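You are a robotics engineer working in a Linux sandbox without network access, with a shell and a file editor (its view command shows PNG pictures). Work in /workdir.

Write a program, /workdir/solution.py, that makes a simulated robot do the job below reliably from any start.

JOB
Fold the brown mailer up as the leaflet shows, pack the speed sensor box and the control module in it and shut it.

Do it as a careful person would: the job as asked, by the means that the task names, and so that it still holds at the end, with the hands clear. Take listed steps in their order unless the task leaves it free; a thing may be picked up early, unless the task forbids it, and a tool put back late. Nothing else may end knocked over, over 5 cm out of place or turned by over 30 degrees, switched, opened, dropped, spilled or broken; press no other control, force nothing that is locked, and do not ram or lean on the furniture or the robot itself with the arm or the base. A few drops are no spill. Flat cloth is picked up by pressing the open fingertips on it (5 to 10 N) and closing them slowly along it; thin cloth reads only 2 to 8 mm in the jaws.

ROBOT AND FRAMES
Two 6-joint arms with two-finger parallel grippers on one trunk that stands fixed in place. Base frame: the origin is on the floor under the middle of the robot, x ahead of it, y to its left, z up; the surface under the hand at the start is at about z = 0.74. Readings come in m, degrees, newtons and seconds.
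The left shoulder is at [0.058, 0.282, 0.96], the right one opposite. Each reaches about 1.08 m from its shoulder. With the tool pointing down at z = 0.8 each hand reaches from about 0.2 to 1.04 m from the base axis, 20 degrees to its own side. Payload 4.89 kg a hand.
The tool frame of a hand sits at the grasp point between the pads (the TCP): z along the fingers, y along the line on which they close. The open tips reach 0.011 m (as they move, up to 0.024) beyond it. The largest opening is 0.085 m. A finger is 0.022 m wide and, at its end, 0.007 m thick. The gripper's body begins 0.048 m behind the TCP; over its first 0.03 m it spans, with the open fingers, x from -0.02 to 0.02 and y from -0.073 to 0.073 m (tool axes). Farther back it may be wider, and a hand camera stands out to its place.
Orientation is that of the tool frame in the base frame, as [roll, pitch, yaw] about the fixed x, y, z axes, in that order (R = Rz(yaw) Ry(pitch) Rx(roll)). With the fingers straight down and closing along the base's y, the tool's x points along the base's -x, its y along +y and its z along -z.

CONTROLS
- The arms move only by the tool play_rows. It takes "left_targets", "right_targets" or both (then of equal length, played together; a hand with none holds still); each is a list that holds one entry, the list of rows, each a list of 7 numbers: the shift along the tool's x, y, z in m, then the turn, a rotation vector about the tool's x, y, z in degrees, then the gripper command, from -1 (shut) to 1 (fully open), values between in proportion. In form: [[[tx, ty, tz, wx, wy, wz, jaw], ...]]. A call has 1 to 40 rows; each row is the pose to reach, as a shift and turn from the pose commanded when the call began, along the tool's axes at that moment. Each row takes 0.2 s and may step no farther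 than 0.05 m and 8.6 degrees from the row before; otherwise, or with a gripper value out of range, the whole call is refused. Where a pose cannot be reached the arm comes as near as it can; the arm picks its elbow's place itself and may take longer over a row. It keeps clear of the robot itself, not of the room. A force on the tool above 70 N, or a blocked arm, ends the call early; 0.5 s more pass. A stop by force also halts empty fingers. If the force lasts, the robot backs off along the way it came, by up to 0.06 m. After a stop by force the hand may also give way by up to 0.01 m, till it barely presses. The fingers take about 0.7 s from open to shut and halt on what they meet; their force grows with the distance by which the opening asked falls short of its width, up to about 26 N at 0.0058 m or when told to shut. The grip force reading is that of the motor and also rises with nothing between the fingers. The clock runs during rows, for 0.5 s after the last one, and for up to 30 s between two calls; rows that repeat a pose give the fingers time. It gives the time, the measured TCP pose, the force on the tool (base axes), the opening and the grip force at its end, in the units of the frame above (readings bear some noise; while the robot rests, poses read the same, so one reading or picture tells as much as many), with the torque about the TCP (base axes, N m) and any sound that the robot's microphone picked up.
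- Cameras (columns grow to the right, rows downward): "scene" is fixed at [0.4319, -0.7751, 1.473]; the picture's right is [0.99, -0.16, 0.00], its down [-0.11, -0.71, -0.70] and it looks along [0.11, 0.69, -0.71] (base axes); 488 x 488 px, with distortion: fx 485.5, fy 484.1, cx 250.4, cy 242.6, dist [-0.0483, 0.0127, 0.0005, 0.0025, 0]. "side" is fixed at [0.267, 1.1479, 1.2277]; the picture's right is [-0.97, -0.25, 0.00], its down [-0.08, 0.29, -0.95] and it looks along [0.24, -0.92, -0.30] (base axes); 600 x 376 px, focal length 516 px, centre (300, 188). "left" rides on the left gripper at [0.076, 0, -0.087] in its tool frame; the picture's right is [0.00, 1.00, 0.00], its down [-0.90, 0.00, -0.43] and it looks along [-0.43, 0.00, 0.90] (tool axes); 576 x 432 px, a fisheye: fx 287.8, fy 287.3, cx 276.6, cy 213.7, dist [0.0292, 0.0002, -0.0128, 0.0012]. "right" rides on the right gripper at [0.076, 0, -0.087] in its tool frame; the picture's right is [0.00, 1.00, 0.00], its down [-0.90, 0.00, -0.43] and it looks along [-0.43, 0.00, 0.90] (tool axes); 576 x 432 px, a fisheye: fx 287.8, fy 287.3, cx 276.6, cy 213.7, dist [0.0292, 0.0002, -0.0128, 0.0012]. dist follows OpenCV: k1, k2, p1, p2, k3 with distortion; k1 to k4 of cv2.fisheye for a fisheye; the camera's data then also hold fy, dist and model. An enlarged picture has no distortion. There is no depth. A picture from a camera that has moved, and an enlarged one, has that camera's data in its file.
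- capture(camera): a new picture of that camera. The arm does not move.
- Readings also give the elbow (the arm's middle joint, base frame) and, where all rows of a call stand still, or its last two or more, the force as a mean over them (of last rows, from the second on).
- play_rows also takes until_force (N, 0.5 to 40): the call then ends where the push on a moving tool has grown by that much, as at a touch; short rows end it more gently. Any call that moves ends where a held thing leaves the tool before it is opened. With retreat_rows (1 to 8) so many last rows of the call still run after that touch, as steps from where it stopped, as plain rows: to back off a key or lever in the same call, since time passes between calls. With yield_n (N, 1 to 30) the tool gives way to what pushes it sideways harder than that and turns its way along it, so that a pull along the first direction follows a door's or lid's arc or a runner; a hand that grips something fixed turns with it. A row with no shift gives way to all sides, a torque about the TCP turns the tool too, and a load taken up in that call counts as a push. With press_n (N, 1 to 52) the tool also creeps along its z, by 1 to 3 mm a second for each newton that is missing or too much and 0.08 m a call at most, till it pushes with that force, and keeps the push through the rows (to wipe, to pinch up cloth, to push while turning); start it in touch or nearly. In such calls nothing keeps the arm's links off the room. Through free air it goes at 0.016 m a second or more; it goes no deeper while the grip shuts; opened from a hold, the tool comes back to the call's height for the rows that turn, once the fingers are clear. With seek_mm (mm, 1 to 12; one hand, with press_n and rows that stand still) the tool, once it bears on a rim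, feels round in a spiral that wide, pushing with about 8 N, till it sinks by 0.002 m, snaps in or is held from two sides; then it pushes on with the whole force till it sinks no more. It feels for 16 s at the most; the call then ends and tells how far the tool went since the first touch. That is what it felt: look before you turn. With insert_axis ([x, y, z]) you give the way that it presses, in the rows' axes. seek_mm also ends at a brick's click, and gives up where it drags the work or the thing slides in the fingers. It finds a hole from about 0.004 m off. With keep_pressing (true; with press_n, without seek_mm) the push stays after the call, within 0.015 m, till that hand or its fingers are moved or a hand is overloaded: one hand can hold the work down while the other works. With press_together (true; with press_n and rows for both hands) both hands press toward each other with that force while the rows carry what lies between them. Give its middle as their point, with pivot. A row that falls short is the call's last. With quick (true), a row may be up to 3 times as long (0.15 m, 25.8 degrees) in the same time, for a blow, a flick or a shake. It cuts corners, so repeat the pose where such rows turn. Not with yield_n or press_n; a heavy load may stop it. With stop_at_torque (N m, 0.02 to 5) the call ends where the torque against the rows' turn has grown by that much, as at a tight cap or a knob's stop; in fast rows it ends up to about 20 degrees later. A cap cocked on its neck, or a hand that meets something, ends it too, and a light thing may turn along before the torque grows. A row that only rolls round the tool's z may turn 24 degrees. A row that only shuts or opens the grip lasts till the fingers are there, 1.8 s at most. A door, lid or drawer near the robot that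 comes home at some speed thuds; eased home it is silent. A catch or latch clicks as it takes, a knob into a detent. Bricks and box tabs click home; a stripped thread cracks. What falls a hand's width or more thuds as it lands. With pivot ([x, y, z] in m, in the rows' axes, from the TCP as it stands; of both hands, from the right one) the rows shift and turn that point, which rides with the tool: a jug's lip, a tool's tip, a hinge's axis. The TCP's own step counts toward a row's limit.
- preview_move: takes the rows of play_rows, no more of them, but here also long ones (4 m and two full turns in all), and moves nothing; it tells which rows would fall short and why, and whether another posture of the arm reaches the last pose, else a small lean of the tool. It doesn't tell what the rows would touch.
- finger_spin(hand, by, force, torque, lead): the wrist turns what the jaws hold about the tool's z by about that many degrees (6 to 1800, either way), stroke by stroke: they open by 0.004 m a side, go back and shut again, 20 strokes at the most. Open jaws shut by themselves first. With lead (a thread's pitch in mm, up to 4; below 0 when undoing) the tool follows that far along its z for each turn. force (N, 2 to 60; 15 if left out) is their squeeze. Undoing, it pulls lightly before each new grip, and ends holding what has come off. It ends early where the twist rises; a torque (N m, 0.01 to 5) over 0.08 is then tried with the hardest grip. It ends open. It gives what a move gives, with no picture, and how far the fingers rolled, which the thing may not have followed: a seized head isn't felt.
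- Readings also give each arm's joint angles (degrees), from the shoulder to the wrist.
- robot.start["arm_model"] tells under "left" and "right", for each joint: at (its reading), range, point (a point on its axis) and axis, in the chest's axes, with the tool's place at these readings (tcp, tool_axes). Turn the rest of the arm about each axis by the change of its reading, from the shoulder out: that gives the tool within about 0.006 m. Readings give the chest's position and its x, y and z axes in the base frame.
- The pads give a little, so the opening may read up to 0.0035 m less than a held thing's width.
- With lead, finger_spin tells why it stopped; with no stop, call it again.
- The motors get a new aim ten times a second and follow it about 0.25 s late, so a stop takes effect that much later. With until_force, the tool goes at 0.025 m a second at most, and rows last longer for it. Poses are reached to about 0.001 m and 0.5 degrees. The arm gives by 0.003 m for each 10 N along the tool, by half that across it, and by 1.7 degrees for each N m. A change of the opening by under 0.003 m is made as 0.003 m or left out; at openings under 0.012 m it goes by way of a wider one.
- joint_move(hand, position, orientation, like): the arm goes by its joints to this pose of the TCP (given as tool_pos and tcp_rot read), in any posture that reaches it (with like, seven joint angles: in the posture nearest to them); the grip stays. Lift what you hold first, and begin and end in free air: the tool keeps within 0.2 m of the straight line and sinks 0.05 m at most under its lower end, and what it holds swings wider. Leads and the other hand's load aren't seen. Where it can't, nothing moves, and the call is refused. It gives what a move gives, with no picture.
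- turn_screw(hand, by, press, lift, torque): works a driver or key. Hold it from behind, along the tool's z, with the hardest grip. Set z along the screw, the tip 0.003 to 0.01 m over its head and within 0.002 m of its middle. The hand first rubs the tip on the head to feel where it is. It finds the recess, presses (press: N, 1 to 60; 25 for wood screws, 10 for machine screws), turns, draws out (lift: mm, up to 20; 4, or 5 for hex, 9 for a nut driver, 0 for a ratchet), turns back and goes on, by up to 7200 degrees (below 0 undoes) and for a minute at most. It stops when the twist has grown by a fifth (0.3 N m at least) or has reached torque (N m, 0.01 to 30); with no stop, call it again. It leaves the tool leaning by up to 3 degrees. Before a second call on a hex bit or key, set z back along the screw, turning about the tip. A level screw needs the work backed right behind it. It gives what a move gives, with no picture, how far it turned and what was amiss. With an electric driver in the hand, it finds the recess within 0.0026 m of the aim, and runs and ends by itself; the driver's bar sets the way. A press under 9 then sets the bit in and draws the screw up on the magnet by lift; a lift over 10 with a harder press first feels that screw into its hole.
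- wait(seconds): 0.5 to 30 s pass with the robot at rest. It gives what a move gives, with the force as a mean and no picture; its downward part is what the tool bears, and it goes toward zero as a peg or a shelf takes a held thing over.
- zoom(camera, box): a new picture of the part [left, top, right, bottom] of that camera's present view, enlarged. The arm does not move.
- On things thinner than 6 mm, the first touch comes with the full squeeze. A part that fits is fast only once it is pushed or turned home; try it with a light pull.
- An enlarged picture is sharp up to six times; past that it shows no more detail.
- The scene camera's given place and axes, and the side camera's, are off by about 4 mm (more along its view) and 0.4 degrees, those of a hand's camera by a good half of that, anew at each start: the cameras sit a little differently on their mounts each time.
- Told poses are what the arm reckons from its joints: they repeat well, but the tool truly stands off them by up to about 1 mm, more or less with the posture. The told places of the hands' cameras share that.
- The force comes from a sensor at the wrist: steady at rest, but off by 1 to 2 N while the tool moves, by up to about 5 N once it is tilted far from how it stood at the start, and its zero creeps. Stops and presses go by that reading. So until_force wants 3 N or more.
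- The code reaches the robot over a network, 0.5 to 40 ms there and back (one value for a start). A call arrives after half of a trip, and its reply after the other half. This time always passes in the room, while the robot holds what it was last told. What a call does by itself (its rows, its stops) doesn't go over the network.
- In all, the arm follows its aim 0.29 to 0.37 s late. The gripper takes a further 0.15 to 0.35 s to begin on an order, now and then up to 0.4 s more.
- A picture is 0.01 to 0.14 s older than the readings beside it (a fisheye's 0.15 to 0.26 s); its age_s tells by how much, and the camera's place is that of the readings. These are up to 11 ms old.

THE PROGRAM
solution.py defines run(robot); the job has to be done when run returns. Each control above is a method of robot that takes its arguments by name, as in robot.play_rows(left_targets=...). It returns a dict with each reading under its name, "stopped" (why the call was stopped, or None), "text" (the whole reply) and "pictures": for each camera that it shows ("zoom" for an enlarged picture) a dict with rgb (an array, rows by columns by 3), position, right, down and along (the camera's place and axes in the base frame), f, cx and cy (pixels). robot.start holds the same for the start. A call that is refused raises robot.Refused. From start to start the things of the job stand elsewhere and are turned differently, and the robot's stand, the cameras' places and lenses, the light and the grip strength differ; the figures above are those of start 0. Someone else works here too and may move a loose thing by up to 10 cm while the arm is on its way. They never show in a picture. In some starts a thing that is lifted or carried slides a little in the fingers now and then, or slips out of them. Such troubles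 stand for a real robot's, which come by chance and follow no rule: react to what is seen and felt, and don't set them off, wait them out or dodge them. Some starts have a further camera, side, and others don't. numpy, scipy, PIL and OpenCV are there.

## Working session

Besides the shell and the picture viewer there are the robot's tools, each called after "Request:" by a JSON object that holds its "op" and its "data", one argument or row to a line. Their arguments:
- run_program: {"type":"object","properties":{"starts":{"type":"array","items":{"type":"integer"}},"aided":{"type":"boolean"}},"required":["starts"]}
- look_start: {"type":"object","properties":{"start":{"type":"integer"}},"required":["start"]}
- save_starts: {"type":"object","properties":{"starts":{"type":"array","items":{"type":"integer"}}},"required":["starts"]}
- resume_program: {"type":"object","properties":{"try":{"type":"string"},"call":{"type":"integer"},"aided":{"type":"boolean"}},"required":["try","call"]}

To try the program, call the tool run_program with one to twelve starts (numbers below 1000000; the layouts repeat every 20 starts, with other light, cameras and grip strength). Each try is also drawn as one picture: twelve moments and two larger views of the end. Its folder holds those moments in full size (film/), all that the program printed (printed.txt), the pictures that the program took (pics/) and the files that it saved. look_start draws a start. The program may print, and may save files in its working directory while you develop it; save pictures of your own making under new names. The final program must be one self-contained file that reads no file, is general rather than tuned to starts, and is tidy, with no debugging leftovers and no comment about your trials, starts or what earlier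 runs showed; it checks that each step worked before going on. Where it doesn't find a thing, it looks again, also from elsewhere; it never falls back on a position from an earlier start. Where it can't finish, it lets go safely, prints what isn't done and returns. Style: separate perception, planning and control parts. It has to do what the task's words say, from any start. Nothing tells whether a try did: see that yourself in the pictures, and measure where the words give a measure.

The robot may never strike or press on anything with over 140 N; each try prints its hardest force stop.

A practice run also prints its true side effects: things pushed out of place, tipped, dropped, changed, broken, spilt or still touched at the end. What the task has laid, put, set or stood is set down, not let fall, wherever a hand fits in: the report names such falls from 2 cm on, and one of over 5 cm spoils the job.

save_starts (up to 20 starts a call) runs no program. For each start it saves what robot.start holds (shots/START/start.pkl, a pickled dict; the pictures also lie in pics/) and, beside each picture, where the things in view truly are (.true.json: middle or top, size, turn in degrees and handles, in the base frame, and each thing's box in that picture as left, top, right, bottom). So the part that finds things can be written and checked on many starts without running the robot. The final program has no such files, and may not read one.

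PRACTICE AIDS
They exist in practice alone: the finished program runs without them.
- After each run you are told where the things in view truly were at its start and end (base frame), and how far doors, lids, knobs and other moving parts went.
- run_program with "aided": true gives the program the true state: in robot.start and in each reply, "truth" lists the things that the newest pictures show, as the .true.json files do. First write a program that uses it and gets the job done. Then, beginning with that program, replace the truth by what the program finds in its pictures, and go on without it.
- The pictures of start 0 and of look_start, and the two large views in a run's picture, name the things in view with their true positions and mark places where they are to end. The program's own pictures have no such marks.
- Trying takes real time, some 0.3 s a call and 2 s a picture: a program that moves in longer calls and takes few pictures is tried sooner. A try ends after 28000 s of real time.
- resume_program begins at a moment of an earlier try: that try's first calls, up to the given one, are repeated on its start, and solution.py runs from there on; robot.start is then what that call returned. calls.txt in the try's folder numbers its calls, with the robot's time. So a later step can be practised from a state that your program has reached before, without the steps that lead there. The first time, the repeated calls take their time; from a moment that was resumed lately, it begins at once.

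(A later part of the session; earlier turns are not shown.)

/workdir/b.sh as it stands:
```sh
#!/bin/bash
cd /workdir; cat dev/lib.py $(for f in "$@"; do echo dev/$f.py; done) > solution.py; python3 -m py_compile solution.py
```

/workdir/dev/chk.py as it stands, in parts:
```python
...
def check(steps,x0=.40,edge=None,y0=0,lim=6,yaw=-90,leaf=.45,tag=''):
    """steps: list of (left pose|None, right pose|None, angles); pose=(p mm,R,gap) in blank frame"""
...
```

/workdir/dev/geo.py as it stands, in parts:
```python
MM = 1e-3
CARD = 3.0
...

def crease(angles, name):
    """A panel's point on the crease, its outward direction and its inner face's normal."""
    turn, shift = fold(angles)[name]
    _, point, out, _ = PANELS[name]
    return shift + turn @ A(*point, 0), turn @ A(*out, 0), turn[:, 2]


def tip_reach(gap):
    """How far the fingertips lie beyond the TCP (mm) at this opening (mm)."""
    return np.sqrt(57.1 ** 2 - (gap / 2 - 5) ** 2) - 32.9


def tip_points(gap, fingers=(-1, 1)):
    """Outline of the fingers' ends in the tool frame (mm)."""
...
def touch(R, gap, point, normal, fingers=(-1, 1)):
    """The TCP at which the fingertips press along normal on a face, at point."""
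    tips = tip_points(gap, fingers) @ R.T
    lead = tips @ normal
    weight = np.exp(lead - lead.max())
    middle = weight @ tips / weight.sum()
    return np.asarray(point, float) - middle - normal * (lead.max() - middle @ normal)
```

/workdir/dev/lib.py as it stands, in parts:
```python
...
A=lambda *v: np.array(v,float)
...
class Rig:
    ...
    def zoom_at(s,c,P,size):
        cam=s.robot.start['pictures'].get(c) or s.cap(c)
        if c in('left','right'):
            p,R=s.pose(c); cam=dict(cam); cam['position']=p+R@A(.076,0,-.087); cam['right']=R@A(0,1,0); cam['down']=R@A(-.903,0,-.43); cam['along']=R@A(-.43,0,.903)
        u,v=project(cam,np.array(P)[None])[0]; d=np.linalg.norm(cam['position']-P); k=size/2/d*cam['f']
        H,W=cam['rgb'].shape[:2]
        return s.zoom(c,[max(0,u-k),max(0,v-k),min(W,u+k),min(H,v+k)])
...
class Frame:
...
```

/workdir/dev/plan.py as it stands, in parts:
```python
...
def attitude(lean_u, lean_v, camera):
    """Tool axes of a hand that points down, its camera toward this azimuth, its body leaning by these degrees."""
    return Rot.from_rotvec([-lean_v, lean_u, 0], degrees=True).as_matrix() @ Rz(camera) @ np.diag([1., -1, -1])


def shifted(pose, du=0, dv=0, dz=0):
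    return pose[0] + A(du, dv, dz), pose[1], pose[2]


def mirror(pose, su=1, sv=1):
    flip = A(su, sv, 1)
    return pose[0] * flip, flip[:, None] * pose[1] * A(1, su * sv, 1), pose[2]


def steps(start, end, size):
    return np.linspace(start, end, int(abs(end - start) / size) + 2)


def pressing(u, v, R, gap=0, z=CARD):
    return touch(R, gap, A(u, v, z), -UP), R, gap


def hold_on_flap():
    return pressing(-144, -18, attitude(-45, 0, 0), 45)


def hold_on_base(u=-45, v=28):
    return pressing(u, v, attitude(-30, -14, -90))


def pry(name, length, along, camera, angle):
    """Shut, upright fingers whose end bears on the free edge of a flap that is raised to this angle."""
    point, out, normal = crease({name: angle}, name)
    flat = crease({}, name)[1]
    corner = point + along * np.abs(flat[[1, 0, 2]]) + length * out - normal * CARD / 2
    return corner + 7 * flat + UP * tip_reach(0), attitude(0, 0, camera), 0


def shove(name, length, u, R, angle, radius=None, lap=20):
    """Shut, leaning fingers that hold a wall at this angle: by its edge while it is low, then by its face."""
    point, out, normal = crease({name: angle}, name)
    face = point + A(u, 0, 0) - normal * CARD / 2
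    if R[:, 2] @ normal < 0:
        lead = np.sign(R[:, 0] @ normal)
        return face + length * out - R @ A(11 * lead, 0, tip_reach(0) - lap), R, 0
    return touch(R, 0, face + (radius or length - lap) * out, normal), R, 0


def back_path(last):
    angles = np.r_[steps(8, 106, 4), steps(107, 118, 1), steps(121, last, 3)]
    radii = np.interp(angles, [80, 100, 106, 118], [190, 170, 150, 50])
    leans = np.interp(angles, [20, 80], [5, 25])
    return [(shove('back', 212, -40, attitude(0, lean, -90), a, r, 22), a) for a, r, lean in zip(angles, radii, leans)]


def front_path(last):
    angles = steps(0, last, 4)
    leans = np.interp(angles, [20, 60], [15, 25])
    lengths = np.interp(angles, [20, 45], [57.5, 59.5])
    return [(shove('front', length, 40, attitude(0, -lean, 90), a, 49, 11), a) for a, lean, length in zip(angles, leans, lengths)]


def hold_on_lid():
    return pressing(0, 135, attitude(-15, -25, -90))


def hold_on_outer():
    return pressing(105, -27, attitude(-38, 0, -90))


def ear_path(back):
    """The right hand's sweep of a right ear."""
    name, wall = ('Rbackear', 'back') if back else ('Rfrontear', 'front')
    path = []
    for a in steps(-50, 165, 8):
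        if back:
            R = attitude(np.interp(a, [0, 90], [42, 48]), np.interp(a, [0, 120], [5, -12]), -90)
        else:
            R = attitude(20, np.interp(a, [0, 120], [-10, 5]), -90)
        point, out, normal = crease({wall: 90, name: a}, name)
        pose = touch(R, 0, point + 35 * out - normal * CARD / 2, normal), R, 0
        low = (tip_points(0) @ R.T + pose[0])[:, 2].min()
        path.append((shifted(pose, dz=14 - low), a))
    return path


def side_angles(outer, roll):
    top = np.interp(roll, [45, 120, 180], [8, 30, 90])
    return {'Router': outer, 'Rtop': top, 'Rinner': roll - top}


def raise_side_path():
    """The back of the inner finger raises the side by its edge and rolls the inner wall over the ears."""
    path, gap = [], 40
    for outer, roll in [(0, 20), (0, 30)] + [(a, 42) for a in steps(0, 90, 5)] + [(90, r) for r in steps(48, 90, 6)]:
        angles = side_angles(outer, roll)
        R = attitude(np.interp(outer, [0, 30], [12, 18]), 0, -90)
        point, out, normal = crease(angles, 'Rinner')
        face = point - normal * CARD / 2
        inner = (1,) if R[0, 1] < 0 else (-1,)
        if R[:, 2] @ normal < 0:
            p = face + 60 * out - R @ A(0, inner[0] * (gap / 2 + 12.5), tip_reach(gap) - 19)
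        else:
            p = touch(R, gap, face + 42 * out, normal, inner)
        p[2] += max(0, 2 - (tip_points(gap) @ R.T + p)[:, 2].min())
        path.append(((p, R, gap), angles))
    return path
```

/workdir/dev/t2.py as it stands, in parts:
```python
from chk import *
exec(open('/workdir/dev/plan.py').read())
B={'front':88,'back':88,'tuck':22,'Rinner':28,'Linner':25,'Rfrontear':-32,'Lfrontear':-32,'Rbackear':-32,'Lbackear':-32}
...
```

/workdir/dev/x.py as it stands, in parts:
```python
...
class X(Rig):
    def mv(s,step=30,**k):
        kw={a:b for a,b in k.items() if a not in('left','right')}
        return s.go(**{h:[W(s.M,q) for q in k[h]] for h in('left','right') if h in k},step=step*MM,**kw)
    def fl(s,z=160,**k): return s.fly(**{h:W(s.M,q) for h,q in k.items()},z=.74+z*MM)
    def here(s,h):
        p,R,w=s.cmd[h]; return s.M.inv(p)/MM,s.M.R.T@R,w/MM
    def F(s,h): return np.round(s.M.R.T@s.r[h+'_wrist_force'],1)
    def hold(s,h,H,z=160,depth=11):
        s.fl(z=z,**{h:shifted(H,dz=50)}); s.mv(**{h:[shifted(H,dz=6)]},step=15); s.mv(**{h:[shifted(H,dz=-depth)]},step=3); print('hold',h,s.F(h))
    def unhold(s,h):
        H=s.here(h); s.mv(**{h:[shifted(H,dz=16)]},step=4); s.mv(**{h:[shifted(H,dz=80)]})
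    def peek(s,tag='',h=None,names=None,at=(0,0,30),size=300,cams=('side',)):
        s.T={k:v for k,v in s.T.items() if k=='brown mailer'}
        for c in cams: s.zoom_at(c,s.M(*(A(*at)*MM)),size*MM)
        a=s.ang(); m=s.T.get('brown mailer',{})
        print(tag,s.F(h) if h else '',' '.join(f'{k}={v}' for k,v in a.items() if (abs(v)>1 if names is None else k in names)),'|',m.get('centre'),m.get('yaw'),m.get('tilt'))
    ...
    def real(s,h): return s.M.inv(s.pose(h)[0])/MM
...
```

```bash
cd /workdir; python3 - <<'EOF'
s=open('dev/plan.py').read()
i=s.index('def ear_path'); j=s.index('def side_angles')
s=s[:i]+'''def hold_on_front(gap=0):
    R = attitude(-15, 0, 0)
    return A(-45, -51.5, 36) - R @ A(0, 0, tip_reach(0)), R, gap


def ear_path(back):
    """The right hand's sweep of a right ear."""
    name, wall = ('Rbackear', 'back') if back else ('Rfrontear', 'front')
    keys = [-50, -15, 15, 45, 90, 130, 160]
    leans = [(50, 20, -60), (48, 20, -55), (45, 18, -30), (45, 0, -30), (35, -20, -65), (33, -25, -90), (30, -30, -90)]
    path = []
    for a in steps(-55, 165 if back else 160, 7):
        R = attitude(*[np.interp(a, keys, k) for k in np.transpose(leans)]) if back else attitude(6, np.interp(a, [60, 140], [-10, 0]), -90)
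        point, out, normal = crease({wall: 90, name: a}, name)
        pose = touch(R, 0, point + 33 * out - normal * CARD / 2, normal), R, 0
        low = (tip_points(0) @ R.T + pose[0])[:, 2].min()
        path.append((shifted(pose, dz=(15 if back else 32) - low), a))
    return path


'''+s[j:]
s=s.replace("R = attitude(np.interp(outer, [0, 30], [12, 18]), 0, -90)","R = attitude(np.interp(outer, [0, 30], [12, 18]), np.interp(outer, [20, 70], [0, -8]), -90)")
s=s.replace("path, gap = [], 40","path, gap = [], 56")
s=s.replace("angles = np.r_[steps(8, 106, 4)","angles = np.r_[steps(3, 106, 4)")
open('dev/plan.py','w').write(s)
EOF
python3 - <<'EOF'
s=open('/workdir/dev/plan.py').read()
i=s.index('def back_path'); j=s.index('def front_path')
s=s[:i]+'''def back_path(last):
    """The right hand takes the lid by the tuck flap's edge, then slides down to bear on the back wall."""
    path = []
    for a in np.r_[steps(-1, 106, 4), steps(107, 118, 1), steps(121, last, 3)]:
        R = attitude(0, np.interp(a, [10, 70], [10, 25]), -90)
        angles = {'back': max(a, 0), 'lid': np.interp(a, [0, 12, 106, 118], [0, 10, 10, 0]), 'tuck': 26 + min(a, 0) * 8}
        along = np.interp(a, [70, 100, 106, 118], [195, 170, 150, 50])
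        name, radius = [(n, along - s) for n, s in (('tuck', 159.8), ('lid', 59.8), ('back', 0)) if along >= s][0]
        path.append((shove(angles, name, 53, -40, R, radius, np.interp(a, [0, 10], [12, 18])), angles))
    return path


'''+s[j:]
s=s.replace('''def shove(name, length, u, R, angle, radius=None, lap=20):''','''def shove(angles, name, length, u, R, radius, lap):''').replace("crease({name: angle}, name)\n    face","crease(angles, name)\n    face").replace("(radius or length - lap) * out","radius * out")
s=s.replace("shove('front', length, 40, attitude(0, -lean, 90), a, 49, 11), a)","shove({'front': a}, 'front', length, 45, attitude(0, -lean, 90), 49, 11), a)")
open('/workdir/dev/plan.py','w').write(s)
EOF
cat > dev/t1.py <<'EOF'
from chk import *
exec(open('/workdir/dev/plan.py').read())
B={'front':88,'back':88,'tuck':22,'Rinner':25,'Linner':25,'Rfrontear':-32,'Lfrontear':-32,'Rbackear':-32,'Lbackear':-32}
eb=lambda a:-np.interp(a,[118,160],[0,67])
for x0 in(.345,.545):
    check([(hold_on_flap(),p,{**a,'Rbackear':eb(a['back']),'Lbackear':eb(a['back']),'Linner':25,'Rinner':25}) for p,a in back_path(162)[::3]],x0,tag='back')
    H=hold_on_front()
    check([(H,p,{**B,'Rbackear':a}) for p,a in ear_path(1)],x0,tag='bear')
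    check([(H,p,{**B,'Rbackear':85,'Rfrontear':a}) for p,a in ear_path(0)],x0,tag='fear')
    check([(H,p,{**B,'Rbackear':90,'Rfrontear':90,'Lbackear':85,'Lfrontear':85,**a}) for p,a in raise_side_path()],x0,tag='side')
print([p[0].round() for p,a in back_path(160)[:5]])
EOF
cd dev; python3 t1.py | sed 's/ [lr].\(pad\|fback\)[+-]|[A-Za-z]*:-\?[0-9]@[0-9]*//g'; cd ..
cat >> dev/x.py <<'EOF'
    def refit(s,cams=('side','scene')):
        s.T={}
        for c in cams: s.zoom_at(c,s.M(0,0,.02),.45)
        P=[];Q=[]
        for k,q in(('brown mailer',(0,0)),('left outer wall',(-88,0)),('right outer wall',(88,0)),('back wall',(0,51.5)),('front wall',(0,-51.5))):
            if k in s.T: P.append(s.T[k].get('pivot',s.T[k]['centre'])[:2]); Q.append(q)
        P=np.array(P)@[1,1j]; Q=np.array(Q)*MM@[1,1j]; r=((P-P.mean())*np.conj(Q-Q.mean())).sum(); r/=abs(r); o=P.mean()-r*Q.mean()
        s.M=Frame([o.real,o.imag,.74],np.degrees(np.angle(r))); print('frame',s.M.o,round(s.M.yaw,1))
    def park(s,h):
        k=1 if h=='right' else -1
        return (A(260*k,-40,200),attitude(0,0,-90),0)
EOF
cat > dev/e8.py <<'EOF'
def run(robot):
    g=X(robot); g.M=Frame([.411,.009,.74],-91); g.refit()
    g.fl(left=g.park('left')); g.hold('right',mirror(hold_on_outer(),-1),depth=12)
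    g.pry('left','Ltop',64.7,-27,-90,65,5.5,(),at=(-150,0,30),cams=('side',))
    g.unhold('right'); g.fl(right=g.park('right'))
    g.hold('left',hold_on_flap(),depth=10)
    path=back_path(160); q=path[0][0]
    g.fl(right=shifted(q,dv=15,dz=25),z=120); g.mv(right=[shifted(q,dv=12)],step=5)
    for lo,hi in((-1,40),(40,90),(90,118),(118,140),(140,161)):
        g.mv(right=[p for p,a in path if lo<a['back']<=hi],step=15); g.peek(hi,'right',cams=('side','scene'),size=400)
    g.mv(right=[p for p,a in path[::-1] if a['back']>=118]); q=g.here('right'); g.mv(right=[(q[0]+A(0,70,10),attitude(0,35,-90),0)]);
    g.peek('end','right',cams=('side','scene'),size=400)
EOF
./b.sh geo plan x e8; tail -1 runs/021_start0/calls.txt
```

```text
back x0 0.345
   joints left [ -8.  27. 159. 178.  46.  79.] [ -8.  27. 159. 178.  46.  79.]
bear x0 0.345 r.knuckle+|Rbackear:6@0
fear x0 0.345 l.cam|r.palm:-2@31
side x0 0.345 l.cam|r.coupler+:2@30
back x0 0.545 right IK:-1@0
   joints right [21. 41. -0. 70. 79. 21.] [27. 86. 73. 99. 86. 25.]
bear x0 0.545 r.knuckle+|Rbackear:6@0
fear x0 0.545 l.cam|r.palm:-2@31
side x0 0.545 l.cam|r.coupler+:2@30
[array([-40., 275.,  26.]), array([-40., 269.,  49.]), array([-40., 263.,  68.]), array([-40., 254.,  88.]), array([-40., 247., 103.])]
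61 63.4 s zoom
```

```bash
cd /workdir; sed -i 's/R = attitude(-15, 0, 0)/R = attitude(-15, 0, 180)/; s/np.interp(a, \[10, 70\], \[10, 25\])/np.interp(a, [10, 70], [7, 25])/' dev/plan.py; ./b.sh geo plan x e8
```

```text
(no output)
```

Request:
{"op": "resume_program", "data": {
  "try": "021_start0",
  "call": 61,
  "aided": true
}}

```text
start 0: the program ran to its end; ended at 124 s after 58 calls; force stops 0; side effects: wj mailer lid is still touched; wj mailer left side is still touched; picture: runs/022_start0/film.png
truly, at the start (base frame, m): brown mailer middle [0.51, 0.011, 0.741], turned -92.0 degrees; speed sensor box middle [0.476, 0.281, 0.749], turned -130.0 degrees; brown mailer inside top [0.514, 0.01, 0.743], turned -92.0 degrees; control module middle [0.516, -0.385, 0.749], turned 117.0 degrees; brown mailer left inner wall middle [0.517, 0.195, 0.741], turned to -0.0 degrees (shut 90.0, open 0.0); brown mailer left wall top middle [0.516, 0.162, 0.741], turned to -0.0 degrees (shut 90.0, open 0.0); brown mailer left back ear middle [0.594, 0.115, 0.741], turned to 0.0 degrees (shut 90.0, open 0.0); brown mailer left outer wall middle [0.515, 0.129, 0.741], turned to -0.0 degrees (shut 90.0, open 0.0); brown mailer left lid wing middle [0.675, 0.103, 0.741], turned to 0.0 degrees (shut 90.0, open 0.0); brown mailer left front ear middle [0.434, 0.121, 0.741], turned to -0.0 degrees (shut 90.0, open 0.0); brown mailer right inner wall middle [0.502, -0.174, 0.741], turned to -0.0 degrees (shut 90.0, open 0.0); brown mailer back wall middle [0.591, 0.007, 0.741], turned to -0.0 degrees (shut 90.0, open 0.0); brown mailer lid middle [0.671, 0.004, 0.741], turned to -0.0 degrees (shut 90.0, open 0.0); brown mailer right wall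 top middle [0.504, -0.141, 0.741], turned to -0.0 degrees (shut 90.0, open 0.0); brown mailer tuck flap middle [0.747, 0.001, 0.741], turned to -0.0 degrees (shut 90.0, open 0.0); brown mailer right back ear middle [0.585, -0.1, 0.741], turned to 0.0 degrees (shut 90.0, open 0.0)
truly, at the end (base frame, m): brown mailer middle [0.413, 0.009, 0.742], turned -91.0 degrees; speed sensor box middle [0.476, 0.281, 0.749], turned -130.0 degrees; brown mailer inside top [0.417, 0.009, 0.743], turned -91.0 degrees; control module middle [0.516, -0.385, 0.749], turned 117.0 degrees; brown mailer left wall top middle [0.416, 0.161, 0.741], turned to 1.0 degrees (shut 90.0, open 0.0); brown mailer left inner wall middle [0.417, 0.191, 0.754], turned to 24.5 degrees (shut 90.0, open 0.0); brown mailer left outer wall middle [0.415, 0.128, 0.741], turned to -0.1 degrees (shut 90.0, open 0.0); brown mailer lid middle [0.503, 0.008, 0.803], turned to 98.7 degrees (shut 90.0, open 0.0); brown mailer left lid wing middle [0.509, 0.106, 0.805], turned to -14.2 degrees (shut 90.0, open 0.0); brown mailer left front ear middle [0.335, 0.118, 0.742], turned to 0.4 degrees (shut 90.0, open 0.0); brown mailer back wall middle [0.494, 0.008, 0.749], turned to 15.0 degrees (shut 90.0, open 0.0); brown mailer tuck flap middle [0.465, 0.008, 0.868], turned to 17.3 degrees (shut 90.0, open 0.0); brown mailer left back ear middle [0.494, 0.115, 0.749], turned to 0.1 degrees (shut 90.0, open 0.0); brown mailer right lid wing middle [0.506, -0.091, 0.805], turned to -14.3 degrees (shut 90.0, open 0.0); brown mailer right back ear middle [0.49, -0.1, 0.749], turned to 0.1 degrees (shut 90.0, open 0.0); brown mailer front wall middle [0.332, 0.011, 0.741], turned to 0.0 degrees (shut 90.0, open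 0.0)
truly, parts that move: brown mailer left inner wall turns from 90 (shut) to 0 (open) degrees: -0 at the start, -0.1 to 56.2 on the way, 24.5 at the end; brown mailer left wall top turns from 90 (shut) to 0 (open) degrees: -0 at the start, -0 to 11.8 on the way, 1 at the end; brown mailer left back ear turns from 90 (shut) to 0 (open) degrees: 0 at the start, 0 to 0.1 on the way, 0.1 at the end; brown mailer left outer wall turns from 90 (shut) to 0 (open) degrees: -0 at the start, -0.1 to -0 on the way, -0.1 at the end; brown mailer left lid wing turns from 90 (shut) to 0 (open) degrees: 0 at the start, -32.8 to 0.1 on the way, -14.2 at the end; brown mailer left front ear turns from 90 (shut) to 0 (open) degrees: -0 at the start, -0 to 0.4 on the way, 0.4 at the end; brown mailer right inner wall turns from 90 (shut) to 0 (open) degrees: -0 at the start, -0.1 to 57.1 on the way, 24.6 at the end; brown mailer back wall turns from 90 (shut) to 0 (open) degrees: -0 at the start, -0 to 65.2 on the way, 15 at the end
frame [0.4106 0.0094 0.74  ] -91.6
hold right [-0.2 -3.5 25.7]
probe -0.4 [ 0.1 -0.2  8.7] -0.9 [-9.6 -0.7  8.3]
[-15.5  -0.3   8.8]
65 [-3.3  1.2  3.5] Linner=56.2 Lwalltop=11.8 | [0.411, 0.009, 0.742] -92.0 0
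rel [ 0.5 -0.8  0.6] Linner=24.5 | [0.411, 0.009, 0.742] -92.0 0
hold left [-0.8 -3.8 37.7]
40 [1.2 2.9 0.2] back=26.6 Linner=24.5 lid=22.5 tuckflap=38.9 | [0.411, 0.009, 0.742] -92.0 0
90 [0.9 2.3 2.4] back=65.2 Linner=24.5 lid=35.3 tuckflap=36.8 | [0.411, 0.009, 0.742] -92.0 0
118 [ 1.3 -2.2 22.9] back=16.7 Linner=24.5 Llidwing=-5.5 lid=141.3 Rlidwing=-5.6 tuckflap=23.4 | [0.411, 0.009, 0.741] -92.0 0
140 [ 3.1 -9.8 23.9] back=42.0 Linner=24.5 Llidwing=-16.1 lid=144.6 Rlidwing=-16.2 tuckflap=21.9 | [0.411, 0.009, 0.741] -92.0 0
161 [ 1.4 10.6 31.1] back=43.9 Linner=24.5 Llidwing=-22.7 lid=146.5 Rlidwing=-22.9 tuckflap=13.3 | [0.411, 0.009, 0.741] -92.0 0
end [1.4 0.6 0.8] back=15.0 Linner=24.5 Llidwing=-14.2 lid=98.7 Rlidwing=-14.3 tuckflap=17.3 | [0.413, 0.009, 0.742] -91.0 0
```

```bash
cd /workdir
python3 - <<'EOF'
s=open('/workdir/dev/plan.py').read()
i=s.index('def back_path'); j=s.index('def front_path')
s=s[:i]+'''def lift_lid_path(last):
    """The right hand goes under the tuck flap from the side and raises lid and back wall by it."""
    path = []
    shaft = np.vstack([tip_points(0) - A(0, 0, d) for d in range(0, 28, 2)])
    for a in np.r_[steps(0, 10, 2), steps(13, last, 3)]:
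        R = attitude(42, np.interp(a, [30, 100], [0, 20]), 180)
        angles = {'back': a, 'lid': min(a * 0.75, 10), 'tuck': 28}
        point, out, normal = crease(angles, 'tuck')
        radius = np.interp(a, [0, 2, 10, last], [40, 40, 8, 28])
        p = point + radius * out + A(np.interp(a, [0, 6], [66, 62]), 0, 0) - R @ A(0, 0, tip_reach(0))
        under = shaft @ R.T + p
        p = p - normal * (((under[under[:, 0] < 72.5] - point) @ normal).max() + CARD / 2)
        p[2] += max(0, 1 - (tip_points(0) @ R.T + p)[:, 2].min())
        path.append(((p, R, 0), angles))
    return path


def back_path(last):
    path = []
    for a in steps(45, last, 4):
        R = attitude(np.interp(a, [65, 110], [30, 10]), np.interp(a, [65, 110], [48, 25]), np.interp(a, [65, 110], [45, 70]))
        point, out, normal = crease({'back': a}, 'back')
        path.append(((touch(R, 0, point + 48 * out - normal * CARD / 2 + A(-35, 0, 0), normal), R, 0), a))
    return path


def hold_for_lift():
    return pressing(0, -20, attitude(-25, -25, -135))


'''+s[j:]
open('/workdir/dev/plan.py','w').write(s)
EOF
cat > dev/t1.py <<'EOF'
from chk import *
exec(open('/workdir/dev/plan.py').read())
eb=lambda a:-np.interp(a,[118,160],[0,67])
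for x0 in(.345,.545):
    check([(hold_for_lift(),p,{**a,'Linner':25,'Rinner':25}) for p,a in lift_lid_path(108)[::2]],x0,tag='lift')
    check([(hold_on_flap(),p,{'back':max(a,56),'tuck':28,'Rbackear':eb(a),'Lbackear':eb(a),'Linner':25,'Rinner':25}) for p,a in back_path(162)[::2]],x0,tag='back')
print([(p[0]+p[1]@A(0,0,24)).round() for p,a in lift_lid_path(108)[:8]])
EOF
cd dev; python3 t1.py | sed 's/ [lr].\(pad\|fback\)[+-]|[A-Za-z]*:-\?[0-9]@[0-9]*//g'; cd ..; grep -n "" runs/022_start0/calls.txt | sed -n '62,90p' | cut -d: -f2 | tr '\n' ';'
```

```text
lift x0 0.345 l.block|tuck:6@19 r.knuckle+|tuck:4@3 r.knuckle-|tuck:3@4 r.link+|tuck:5@3 r.link-|tuck:5@3
back x0 0.345 r.block|lid:-1@0 r.block|tuck:-1@1 r.cam|table:6@0 r.coupler+|lid:-1@0 r.knuckle+|lid:-1@1 r.link+|lid:4@1 r.palm|lid:3@1
   joints left [ -8.  27. 159. 178.  46.  79.] [ -8.  27. 159. 178.  46.  79.]
lift x0 0.545 l.block|tuck:6@19 r.knuckle+|tuck:4@3 r.knuckle-|tuck:3@4 r.link+|tuck:5@3 r.link-|tuck:5@3
back x0 0.545 r.block|lid:-1@0 r.block|tuck:-1@1 r.cam|table:6@0 r.coupler+|lid:-1@0 r.knuckle+|lid:-1@1 r.link+|lid:4@1 r.palm|lid:3@1
[array([ 66., 258.,   6.]), array([ 65., 259.,   6.]), array([ 64., 254.,  12.]), array([ 63., 249.,  17.]), array([ 62., 243.,  21.]), array([ 62., 236.,  26.]), array([ 62., 230.,  30.]), array([ 62., 226.,  45.])]
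62 63.4 s capture;63 63.4 s zoom;64 63.4 s capture;65 63.5 s zoom;66 64.9 s play_rows;67 67.9 s play_rows;68 69.2 s play_rows;69 71.0 s play_rows;70 73.0 s play_rows;71 74.2 s play_rows;72 75.7 s play_rows;73 77.7 s play_rows;74 78.5 s play_rows;75 82.0 s play_rows;76 82.0 s capture;77 82.0 s zoom;78 83.5 s play_rows;79 83.5 s capture;80 83.5 s zoom;81 84.9 s play_rows;82 86.2 s play_rows;83 89.4 s play_rows;84 93.6 s play_rows;85 94.9 s play_rows;86 97.3 s play_rows;87 101.2 s play_rows;88 103.1 s play_rows;89 106.8 s play_rows;90 106.8 s capture;
```

```bash
cd /workdir; python3 - <<'EOF'
s=open('/workdir/dev/plan.py').read()
i=s.index('def back_path'); j=s.index('def hold_for_lift')
s=s[:i]+'''def back_path(last):
    path = []
    for a in np.r_[steps(42, 84, 4), steps(86, 104, 2), steps(108, last, 4)]:
        R = attitude(np.interp(a, [70, 120], [20, 5]), np.interp(a, [70, 120], [50, 25]), 90)
        point, out, normal = crease({'back': a}, 'back')
        radius = np.interp(a, [84, 104], [115, 48])
        path.append(((touch(R, 0, point + radius * out - normal * CARD / 2 + A(-35, 0, 0), normal), R, 0), a))
    return path


'''+s[j:]
open('/workdir/dev/plan.py','w').write(s)
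EOF
cd dev; sed -i 's/max(a,56)/max(a,50)/' t1.py; python3 t1.py | sed 's/ [lr].\(pad\|fback\)[+-]|[A-Za-z]*:-\?[0-9]@[0-9]*//g'; cd ..
cat > dev/e8.py <<'EOF'
def run(robot):
    g=X(robot); g.M=Frame([.411,.009,.74],-91); g.refit()
    g.hold('left',hold_for_lift(),depth=11)
    path=lift_lid_path(108); q=path[0][0]
    g.fl(right=shifted(q,du=25,dz=25),z=120); g.mv(right=[shifted(q,du=22,dz=3),shifted(q,du=18)],step=5)
    for lo,hi in((-1,10),(10,40),(40,75),(75,109)):
        g.mv(right=[p for p,a in path if lo<a['back']<=hi],step=15); g.peek(hi,'right',cams=('side','scene'),size=400)
    g.mv(right=[p for p,a in path[::-1] if a['back']>=45]); g.mv(right=[shifted(g.here('right'),du=90,dv=20,dz=10)]); g.peek('rel','right',cams=('side','scene'),size=400)
    g.unhold('left'); g.hold('left',hold_on_flap(),depth=10,z=120)
    path=back_path(160); q=path[0][0]
    g.fl(right=shifted(q,du=220,dv=60,dz=40),z=200); g.mv(right=[shifted(q,dv=60,dz=30),q])
    for lo,hi in((-1,84),(84,118),(118,140),(140,161)):
        g.mv(right=[p for p,a in path if lo<a<=hi],step=15); g.peek(hi,'right',cams=('side','scene'),size=400)
    g.mv(right=[p for p,a in path[::-1] if a>=104]); q=g.here('right'); g.mv(right=[shifted(q,dv=70,dz=10)]);
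    g.peek('end','right',cams=('side','scene'),size=400)
EOF
./b.sh geo plan x e8
```

```text
lift x0 0.345 l.block|tuck:6@19 r.knuckle+|tuck:4@3 r.knuckle-|tuck:3@4 r.link+|tuck:5@3 r.link-|tuck:5@3
back x0 0.345 r.coupler+|lid:6@1 r.coupler-|lid:1@1 r.coupler-|tuck:2@1 r.knuckle+|lid:5@1 r.knuckle-|lid:3@1 r.knuckle-|tuck:3@1 r.link+|lid:2@1 r.link+|tuck:4@1 r.link-|lid:0@1 r.link-|tuck:2@1
   joints left [ -8.  27. 159. 178.  46.  79.] [ -8.  27. 159. 178.  46.  79.]
   joints right [ 20.  31.  74.  77.  56. 186.] [ 34.  48. 107. 119.  73. 211.]
lift x0 0.545 l.block|tuck:6@19 r.knuckle+|tuck:4@3 r.knuckle-|tuck:3@4 r.link+|tuck:5@3 r.link-|tuck:5@3
back x0 0.545 r.coupler+|lid:6@1 r.coupler-|lid:1@1 r.coupler-|tuck:2@1 r.knuckle+|lid:5@1 r.knuckle-|lid:3@1 r.knuckle-|tuck:3@1 r.link+|lid:2@1 r.link+|tuck:4@1 r.link-|lid:0@1 r.link-|tuck:2@1 right IK:-15@0
   joints right [ 16.  47.   4.  39.  60. 183.] [ 25.  83.  77. 102.  75. 203.]
[array([ 66., 258.,   6.]), array([ 65., 259.,   6.]), array([ 64., 254.,  12.]), array([ 63., 249.,  17.]), array([ 62., 243.,  21.]), array([ 62., 236.,  26.]), array([ 62., 230.,  30.]), array([ 62., 226.,  45.])]
```

Request:
{"op": "resume_program", "data": {
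  "try": "022_start0",
  "call": 83,
  "aided": true
}}

```text
start 0: the program ran to its end; ended at 157 s after 68 calls; force stops 0; side effects: wj mailer left side is still touched; picture: runs/023_start0/film.png
truly, at the start (base frame, m): brown mailer middle [0.51, 0.011, 0.741], turned -92.0 degrees; speed sensor box middle [0.476, 0.281, 0.749], turned -130.0 degrees; brown mailer inside top [0.514, 0.01, 0.743], turned -92.0 degrees; control module middle [0.516, -0.385, 0.749], turned 117.0 degrees; brown mailer left inner wall middle [0.517, 0.195, 0.741], turned to -0.0 degrees (shut 90.0, open 0.0); brown mailer left wall top middle [0.516, 0.162, 0.741], turned to -0.0 degrees (shut 90.0, open 0.0); brown mailer left back ear middle [0.594, 0.115, 0.741], turned to 0.0 degrees (shut 90.0, open 0.0); brown mailer left outer wall middle [0.515, 0.129, 0.741], turned to -0.0 degrees (shut 90.0, open 0.0); brown mailer left lid wing middle [0.675, 0.103, 0.741], turned to 0.0 degrees (shut 90.0, open 0.0); brown mailer left front ear middle [0.434, 0.121, 0.741], turned to -0.0 degrees (shut 90.0, open 0.0); brown mailer right inner wall middle [0.502, -0.174, 0.741], turned to -0.0 degrees (shut 90.0, open 0.0); brown mailer back wall middle [0.591, 0.007, 0.741], turned to -0.0 degrees (shut 90.0, open 0.0); brown mailer lid middle [0.671, 0.004, 0.741], turned to -0.0 degrees (shut 90.0, open 0.0); brown mailer right wall top middle [0.504, -0.141, 0.741], turned to -0.0 degrees (shut 90.0, open 0.0); brown mailer tuck flap middle [0.747, 0.001, 0.741], turned to -0.0 degrees (shut 90.0, open 0.0); brown mailer right back ear middle [0.585, -0.1, 0.741], turned to 0.0 degrees (shut 90.0, open 0.0)
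truly, at the end (base frame, m): brown mailer middle [0.401, 0.011, 0.742], turned -91.0 degrees; speed sensor box middle [0.476, 0.281, 0.749], turned -130.0 degrees; brown mailer inside top [0.405, 0.011, 0.743], turned -91.0 degrees; control module middle [0.516, -0.385, 0.749], turned 117.0 degrees; brown mailer left wall top middle [0.403, 0.163, 0.741], turned to 0.9 degrees (shut 90.0, open 0.0); brown mailer left inner wall middle [0.403, 0.193, 0.754], turned to 24.4 degrees (shut 90.0, open 0.0); brown mailer left outer wall middle [0.403, 0.13, 0.741], turned to -0.1 degrees (shut 90.0, open 0.0); brown mailer left back ear middle [0.462, 0.118, 0.769], turned to -4.1 degrees (shut 90.0, open 0.0); brown mailer lid middle [0.479, 0.01, 0.848], turned to 1.0 degrees (shut 90.0, open 0.0); brown mailer left front ear middle [0.322, 0.119, 0.742], turned to 0.2 degrees (shut 90.0, open 0.0); brown mailer back wall middle [0.46, 0.011, 0.771], turned to 76.0 degrees (shut 90.0, open 0.0); brown mailer left lid wing middle [0.48, 0.109, 0.849], turned to 0.1 degrees (shut 90.0, open 0.0); brown mailer tuck flap middle [0.485, 0.01, 0.923], turned to 23.3 degrees (shut 90.0, open 0.0); brown mailer right lid wing middle [0.478, -0.088, 0.849], turned to 0.1 degrees (shut 90.0, open 0.0); brown mailer right back ear middle [0.46, -0.097, 0.769], turned to -4.1 degrees (shut 90.0, open 0.0); brown mailer front wall middle [0.32, 0.012, 0.742], turned to 0.1 degrees (shut 90.0, open 0.0)
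truly, parts that move: brown mailer left inner wall turns from 90 (shut) to 0 (open) degrees: -0 at the start, -0.1 to 56.2 on the way, 24.4 at the end; brown mailer left wall top turns from 90 (shut) to 0 (open) degrees: -0 at the start, -0 to 11.8 on the way, 0.9 at the end; brown mailer left back ear turns from 90 (shut) to 0 (open) degrees: 0 at the start, -12.7 to 0.1 on the way, -4.1 at the end; brown mailer left outer wall turns from 90 (shut) to 0 (open) degrees: -0 at the start, -0.1 to 0.1 on the way, -0.1 at the end; brown mailer left lid wing turns from 90 (shut) to 0 (open) degrees: 0 at the start, 0 to 0.1 on the way, 0.1 at the end; brown mailer left front ear turns from 90 (shut) to 0 (open) degrees: -0 at the start, -0 to 0.2 on the way, 0.2 at the end; brown mailer right inner wall turns from 90 (shut) to 0 (open) degrees: -0 at the start, -0 to 24.6 on the way, 24.6 at the end; brown mailer back wall turns from 90 (shut) to 0 (open) degrees: -0 at the start, -0 to 143.7 on the way, 76 at the end
frame [0.4114 0.0094 0.74  ] -91.6
hold left [-3.3 -2.3 27. ]
10 [ 0.5  2.9 -0.5] back=7.1 lid=6.3 tuckflap=28.2 | [0.41, 0.011, 0.741] -90.0 0
40 [-0.2  0.7 -1.8] back=37.3 lid=11.6 tuckflap=25.2 | [0.412, 0.011, 0.741] -89.0 0
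75 [ 1.5  1.7 -1.2] back=73.8 lid=9.3 tuckflap=22.1 | [0.413, 0.012, 0.741] -87.0 0
109 [-2.   5.2  3. ] back=111.0 lid=7.7 tuckflap=24.2 | [0.413, 0.013, 0.741] -87.0 0
rel [-2.1  0.2 -0.1] back=51.7 lid=1.1 | [0.413, 0.012, 0.741] -87.0 0
hold left [ 0.6 -2.4 37.5]
SHORT right 79.6 2.0  and 4.0 degrees) right joints allow a turn about the tool's z of: [350.0, 0.0] chest position: [-0.0004, -0.0002, 0.9601] chest axes: [[1.0, 0.0, 0.0005], [0.0, 1.0, 0.0002], [-0.0005, -0.0002, 1.0]]
ODD ['right hand out of reach, approached as far as the arm can: row 37 (row 37: joint 6 at its end (1 is at the shoulder); short by 0.001 m and 4.0 degrees)']
84 [0.4 2.6 0.5] back=83.1 Linner=24.4 lid=1.7 tuckflap=23.4 | [0.412, 0.012, 0.742] -87.0 0
118 [1.4 3.6 2. ] back=114.0 Linner=24.4 tuckflap=23.3 | [0.412, 0.012, 0.742] -87.0 0
140 [1.4 3.8 3.1] back=134.7 Linner=24.4 tuckflap=23.3 | [0.412, 0.012, 0.742] -87.0 0
161 [ 3.6 18.5 12.1] back=143.7 Lbackear=-12.7 Linner=24.4 Rbackear=-12.4 tuckflap=23.3 | [0.401, 0.011, 0.742] -91.0 0
end [0.6 0.7 0.8] back=76.0 Lbackear=-4.1 Linner=24.4 Rbackear=-4.1 tuckflap=23.3 | [0.401, 0.011, 0.742] -91.0 0
```

```bash
cd /workdir; python3 - <<'EOF'
s=open('/workdir/dev/plan.py').read()
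i=s.index('def back_path'); j=s.index('def hold_for_lift')
s=s[:i]+'''def on_back(a):
    R = attitude(np.interp(a, [65, 120], [30, 5]), np.interp(a, [65, 120], [46, 25]), -90)
    point, out, normal = crease({'back': a}, 'back')
    radius = np.interp(a, [88, 108, 125, 175], [120, 54, 54, 44])
    return touch(R, 0, point + radius * out - normal * CARD / 2 + A(-35, 0, 0), normal), R, 0


def on_front(a):
    R = attitude(0, -np.interp(a, [20, 60], [15, 25]), 90)
    length, radius = np.interp(a, [20, 45], [57.5, 59.5]), np.interp(a, [70, 110, 125, 175], [49, 54, 54, 44])
    return shove({'front': a}, 'front', length, 45, R, radius, 11)


def angle_at_tip(name, pose):
    """The angle of the wall that the fingertips bear on at this pose."""
    tips = tip_points(pose[2]) @ pose[1].T + pose[0]
    angles = np.arange(60, 185, 0.25)
    lead = [((tips - point) @ normal).max() + CARD / 2 for point, _, normal in (crease({name: a}, name) for a in angles)]
    return angles[np.abs(lead).argmin()]


'''+s[j:]
s=s[:s.index('def front_path')]+s[s.index('def hold_on_lid'):]
s=s.replace("R = attitude(42, np.interp(a, [30, 100], [0, 20]), 180)","R = attitude(np.interp(a, [2, 16], [40, 56]), np.interp(a, [30, 100], [0, 20]), 180)")
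s=s.replace("np.interp(a, [0, 6], [66, 62])","np.interp(a, [0, 6, 16], [66, 62, 58])")
open('/workdir/dev/plan.py','w').write(s)
s=open('/workdir/dev/x.py').read()
s=s.replace("step=3); print('hold',h,s.F(h))","""step=3)
        f=s.F(h)[2]
        if f<force-4: s.mv(**{h:[shifted(H,dz=-depth*force/max(f,20))]},step=3)
        print('hold',h,s.F(h))""").replace("z=160,depth=11)","z=160,depth=11,force=45)")
s+='''    def overfold(s,h,name,P,a,goal):
        for i in range(4):
            got=angle_at_tip(name,(s.real(h),s.M.R.T@s.pose(h)[1],0)); s.peek(f'cmd {a:.0f} got {got}',h,names=(name,'R'+name+'ear'),cams=('side','scene'),size=400)
            if got>goal-1.5 or a>185: break
            b=a+min(15,(goal-got)*1.1); s.mv(**{h:[P(x) for x in steps(a,b,3)[1:]]}); a=b
        s.mv(**{h:[P(x) for x in steps(a,108,5)]})
'''
open('/workdir/dev/x.py','w').write(s)
EOF
cat > dev/t1.py <<'EOF'
from chk import *
exec(open('/workdir/dev/plan.py').read())
eb=lambda a:-np.interp(a,[130,160],[0,67])
for x0 in(.345,.545):
    check([(hold_for_lift(),p,{**a,'Linner':25,'Rinner':25}) for p,a in lift_lid_path(108)[::2]],x0,tag='lift')
    check([(hold_on_flap(),on_back(a),{'back':max(a,50),'tuck':24,'Rbackear':eb(a),'Lbackear':eb(a),'Linner':25,'Rinner':25}) for a in steps(42,162,6)],x0,tag='back')
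    check([(hold_on_base(),on_front(a),{'back':88,'front':a,'tuck':24,'Rfrontear':eb(a),'Lfrontear':eb(a),'Linner':25,'Rinner':25}) for a in steps(0,162,10)],x0,tag='front')
EOF
cd dev; python3 t1.py | sed 's/ [lr].\(pad\|fback\)[+-]|[A-Za-z]*:-\?[0-9]@[0-9]*//g'; cd ..
cat > dev/e8.py <<'EOF'
def run(robot):
    g=X(robot); g.M=Frame([.411,.009,.74],-91); g.refit()
    g.hold('left',hold_for_lift(),depth=11)
    path=lift_lid_path(108); q=path[0][0]
    g.fl(right=shifted(q,du=25,dz=25),z=120); g.mv(right=[shifted(q,du=22,dz=3),shifted(q,du=18)],step=5)
    g.mv(right=[p for p,a in path],step=15); g.peek('lift','right',cams=('side','scene'),size=400)
    g.mv(right=[p for p,a in path[::-1] if a['back']>=45]); g.mv(right=[shifted(g.here('right'),du=90,dv=20,dz=10)]); g.refit()
    g.unhold('left'); g.hold('left',hold_on_flap(),depth=10,z=120)
    q=on_back(42)
    g.fl(right=shifted(q,du=220,dv=30,dz=20),z=200); g.mv(right=[shifted(q,du=60,dv=40,dz=10),q])
    g.mv(right=[on_back(a) for a in np.r_[steps(42,88,4),steps(90,108,2),steps(112,150,4)]]); g.overfold('right','back',on_back,150,161)
    q=g.here('right'); g.mv(right=[shifted(q,dv=70,dz=10)]);
    g.peek('end','right',cams=('side','scene'),size=400)
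    g.unhold('left'); g.fl(right=g.park('right'),z=260); g.refit()
    g.hold('left',hold_on_base(),z=200)
    q=on_front(0); g.fl(right=shifted(q,dv=-12,dz=30),z=150); g.mv(right=[shifted(q,dv=-10),q],step=5)
    g.mv(right=[on_front(a) for a in steps(0,150,4)]); g.overfold('right','front',on_front,150,161)
    g.mv(right=[on_front(a) for a in steps(108,75,5)]); g.mv(right=[shifted(g.here('right'),dv=-10,dz=60)]); g.unhold('left')
    g.fl(left=g.park('left'),right=g.park('right'),z=220); g.peek('end',cams=('side','scene'),size=400)
EOF
./b.sh geo plan x e8
```

```text
lift x0 0.345 l.block|tuck:6@19 r.knuckle-|tuck:6@3
back x0 0.345 r.cam|tuck:2@0 r.coupler+|lid:6@1 r.coupler+|tuck:3@2 r.knuckle+|lid:3@2 r.knuckle+|tuck:3@2 r.knuckle-|lid:5@2 r.link+|lid:0@2 r.link+|tuck:1@2 r.link-|lid:2@2 r.link-|tuck:4@2
   joints left [ -8.  27. 159. 178.  46.  79.] [ -8.  27. 159. 178.  46.  79.]
front x0 0.345 l.block|Lwing:-1@0 l.block|lid:1@0 l.coupler-|r.coupler-:1@17 r.block|beam:-4@0 r.link+|beam:2@1
   joints right [ 47.  17. 138. 171. 102. 224.] [ 57.  25. 142. 181. 110. 235.]
lift x0 0.545 l.block|tuck:6@19 r.knuckle-|tuck:6@3
back x0 0.545 r.cam|tuck:2@0 r.coupler+|lid:6@1 r.coupler+|tuck:3@2 r.knuckle+|lid:3@2 r.knuckle+|tuck:3@2 r.knuckle-|lid:5@2 r.link+|lid:0@2 r.link+|tuck:1@2 r.link-|lid:2@2 r.link-|tuck:4@2
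front x0 0.545 l.block|Lwing:-1@0 l.block|lid:1@0 l.coupler-|r.coupler-:1@17
   joints right [ 31.  27. 119. 167.  99. 208.] [ 36.  34. 128. 175. 104. 214.]
```

Request:
{"op": "resume_program", "data": {
  "try": "022_start0",
  "call": 83,
  "aided": true
}}

```text
start 0: the program ran to its end; ended at 203 s after 94 calls; force stops 4, the hardest at 106 N; side effects: none; picture: runs/024_start0/film.png
truly, at the start (base frame, m): brown mailer middle [0.51, 0.011, 0.741], turned -92.0 degrees; speed sensor box middle [0.476, 0.281, 0.749], turned -130.0 degrees; brown mailer inside top [0.514, 0.01, 0.743], turned -92.0 degrees; control module middle [0.516, -0.385, 0.749], turned 117.0 degrees; brown mailer left inner wall middle [0.517, 0.195, 0.741], turned to -0.0 degrees (shut 90.0, open 0.0); brown mailer left wall top middle [0.516, 0.162, 0.741], turned to -0.0 degrees (shut 90.0, open 0.0); brown mailer left back ear middle [0.594, 0.115, 0.741], turned to 0.0 degrees (shut 90.0, open 0.0); brown mailer left outer wall middle [0.515, 0.129, 0.741], turned to -0.0 degrees (shut 90.0, open 0.0); brown mailer left lid wing middle [0.675, 0.103, 0.741], turned to 0.0 degrees (shut 90.0, open 0.0); brown mailer left front ear middle [0.434, 0.121, 0.741], turned to -0.0 degrees (shut 90.0, open 0.0); brown mailer right inner wall middle [0.502, -0.174, 0.741], turned to -0.0 degrees (shut 90.0, open 0.0); brown mailer back wall middle [0.591, 0.007, 0.741], turned to -0.0 degrees (shut 90.0, open 0.0); brown mailer lid middle [0.671, 0.004, 0.741], turned to -0.0 degrees (shut 90.0, open 0.0); brown mailer right wall top middle [0.504, -0.141, 0.741], turned to -0.0 degrees (shut 90.0, open 0.0); brown mailer tuck flap middle [0.747, 0.001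, 0.741], turned to -0.0 degrees (shut 90.0, open 0.0); brown mailer right back ear middle [0.585, -0.1, 0.741], turned to 0.0 degrees (shut 90.0, open 0.0)
truly, at the end (base frame, m): brown mailer middle [0.414, 0.046, 0.741], turned -78.0 degrees; speed sensor box middle [0.473, 0.291, 0.749], turned -137.0 degrees; brown mailer inside top [0.417, 0.047, 0.743], turned -78.0 degrees; control module middle [0.516, -0.385, 0.749], turned 117.0 degrees; brown mailer left lid wing middle [0.426, 0.15, 0.85], turned to -2.1 degrees (shut 90.0, open 0.0); brown mailer left inner wall middle [0.375, 0.223, 0.755], turned to 25.2 degrees (shut 90.0, open 0.0); brown mailer left wall top middle [0.381, 0.194, 0.742], turned to 1.1 degrees (shut 90.0, open 0.0); brown mailer left back ear middle [0.452, 0.159, 0.772], turned to -39.9 degrees (shut 90.0, open 0.0); brown mailer left outer wall middle [0.388, 0.162, 0.742], turned to 0.0 degrees (shut 90.0, open 0.0); brown mailer tuck flap middle [0.412, 0.046, 0.904], turned to 68.5 degrees (shut 90.0, open 0.0); brown mailer right inner wall middle [0.453, -0.131, 0.753], turned to 24.1 degrees (shut 90.0, open 0.0); brown mailer lid middle [0.446, 0.053, 0.85], turned to 2.1 degrees (shut 90.0, open 0.0); brown mailer left front ear middle [0.312, 0.134, 0.742], turned to 1.1 degrees (shut 90.0, open 0.0); brown mailer right lid wing middle [0.467, -0.043, 0.85], turned to 0.1 degrees (shut 90.0, open 0.0); brown mailer right wall top middle [0.446, -0.102, 0.742], turned to -0.0 degrees (shut 90.0, open 0.0); brown mailer right front ear middle [0.358, -0.076, 0.742], turned to 0.9 degrees (shut 90.0, open 0.0)
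truly, parts that move: brown mailer left inner wall turns from 90 (shut) to 0 (open) degrees: -0 at the start, -0 to 25.2 on the way, 25.2 at the end; brown mailer left wall top turns from 90 (shut) to 0 (open) degrees: -0 at the start, -0 to 2 on the way, 1.1 at the end; brown mailer left back ear turns from 90 (shut) to 0 (open) degrees: 0 at the start, -71.5 to 0.1 on the way, -39.9 at the end; brown mailer left outer wall turns from 90 (shut) to 0 (open) degrees: -0 at the start, -0.1 to 6.1 on the way, 0 at the end; brown mailer left lid wing turns from 90 (shut) to 0 (open) degrees: 0 at the start, -2.1 to 0.4 on the way, -2.1 at the end; brown mailer left front ear turns from 90 (shut) to 0 (open) degrees: -0 at the start, -0 to 2.7 on the way, 1.1 at the end; brown mailer right inner wall turns from 90 (shut) to 0 (open) degrees: -0 at the start, -0 to 24.6 on the way, 24.1 at the end; brown mailer back wall turns from 90 (shut) to 0 (open) degrees: -0 at the start, -0 to 160.3 on the way, 115.4 at the end
frame [0.4114 0.0094 0.74  ] -91.6
hold left [-4.5 -5.9 45.4]
lift [-2.   1.3  1.2] back=97.9 lid=21.1 tuckflap=40.2 | [0.413, 0.011, 0.741] -89.0 0
frame [0.4128 0.011  0.74  ] -88.7
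hold left [ 0.4 -4.9 42.6]
cmd 150 got 142.0 [ 1.3 10.2 12.7] back=141.9 Rbackear=-8.8 | [0.412, 0.011, 0.742] -89.0 0
cmd 165 got 152.0 [ 4.3 21.1 17.9] back=148.8 Rbackear=-25.9 | [0.407, 0.01, 0.742] -91.0 0
cmd 175 got 157.25 [ 4.6 14.7 29.5] back=153.6 Rbackear=-41.9 | [0.407, 0.01, 0.741] -91.0 0
cmd 179 got 162.0 [ 4.7 10.7 31.5] back=158.4 Rbackear=-60.2 | [0.407, 0.01, 0.741] -91.0 0
end [0.5 0.3 0.5] back=92.5 Lbackear=-33.3 Linner=24.4 Lwalltop=1.1 lid=9.9 Rbackear=-33.3 tuckflap=33.3 | [0.407, 0.01, 0.742] -91.0 0
frame [0.4077 0.0098 0.74  ] -90.7
hold left [ -8.4 -14.5  66.4]
STOP stopped in row 28 (right hand): the force on the tool passed its limit at 106 N (the readings are from after the stop); the commanded pose is now the 
STOP stopped in row 10 (right hand): the force on the tool passed its limit at 80 N (the readings are from after the stop); the commanded pose is now the m
STOP stopped in row 3 (right hand): the force on the tool passed its limit at 85 N (the readings are from after the stop); the commanded pose is now the me
cmd 150 got 60.0 [ 3.  -1.3  5.1] front=1.3 Rfrontear=0.2 | [0.395, 0.016, 0.741] -110.0 0
STOP stopped in row 5 (right hand): the force on the tool passed its limit at 86 N (the readings are from after the stop); the commanded pose is now the me
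cmd 165 got 77.5 [ 1.8 -1.9  3.8] front=1.2 Rfrontear=1.2 | [0.442, 0.04, 0.742] -93.0 0
NOTE stops so far: 4, the hardest at 106 N
cmd 180 got 175.5 [ 14.7 -19.4  17.1] front=0.0 Rfrontear=1.0 | [0.475, 0.064, 0.741] -73.0 0
NOTE stops so far: 4, the hardest at 106 N
NOTE stops so far: 4, the hardest at 106 N
NOTE stops so far: 4, the hardest at 106 N
SHORT left 32.2 2.6 joints allow a turn about the tool's z of: [180.0, -160.0] chest position: [-0.0001, 0.0001, 0.96] chest axes: [[1.0, 0.0, 0.0], [0.0, 1.0, 0.0], [0.0, 0.0, 1.0]] stops so far: 4, the hardest at 106 N
NOTE stops so far: 4, the hardest at 106 N
NOTE stops so far: 4, the hardest at 106 N
NOTE stops so far: 4, the hardest at 106 N
end  Lbackear=-39.9 Lfrontear=1.1 Linner=25.2 Llidwing=-2.1 Lwalltop=1.1 lid=2.1 Rinner=24.1 tuckflap=68.5 | [0.414, 0.046, 0.741] -78.0 0
```

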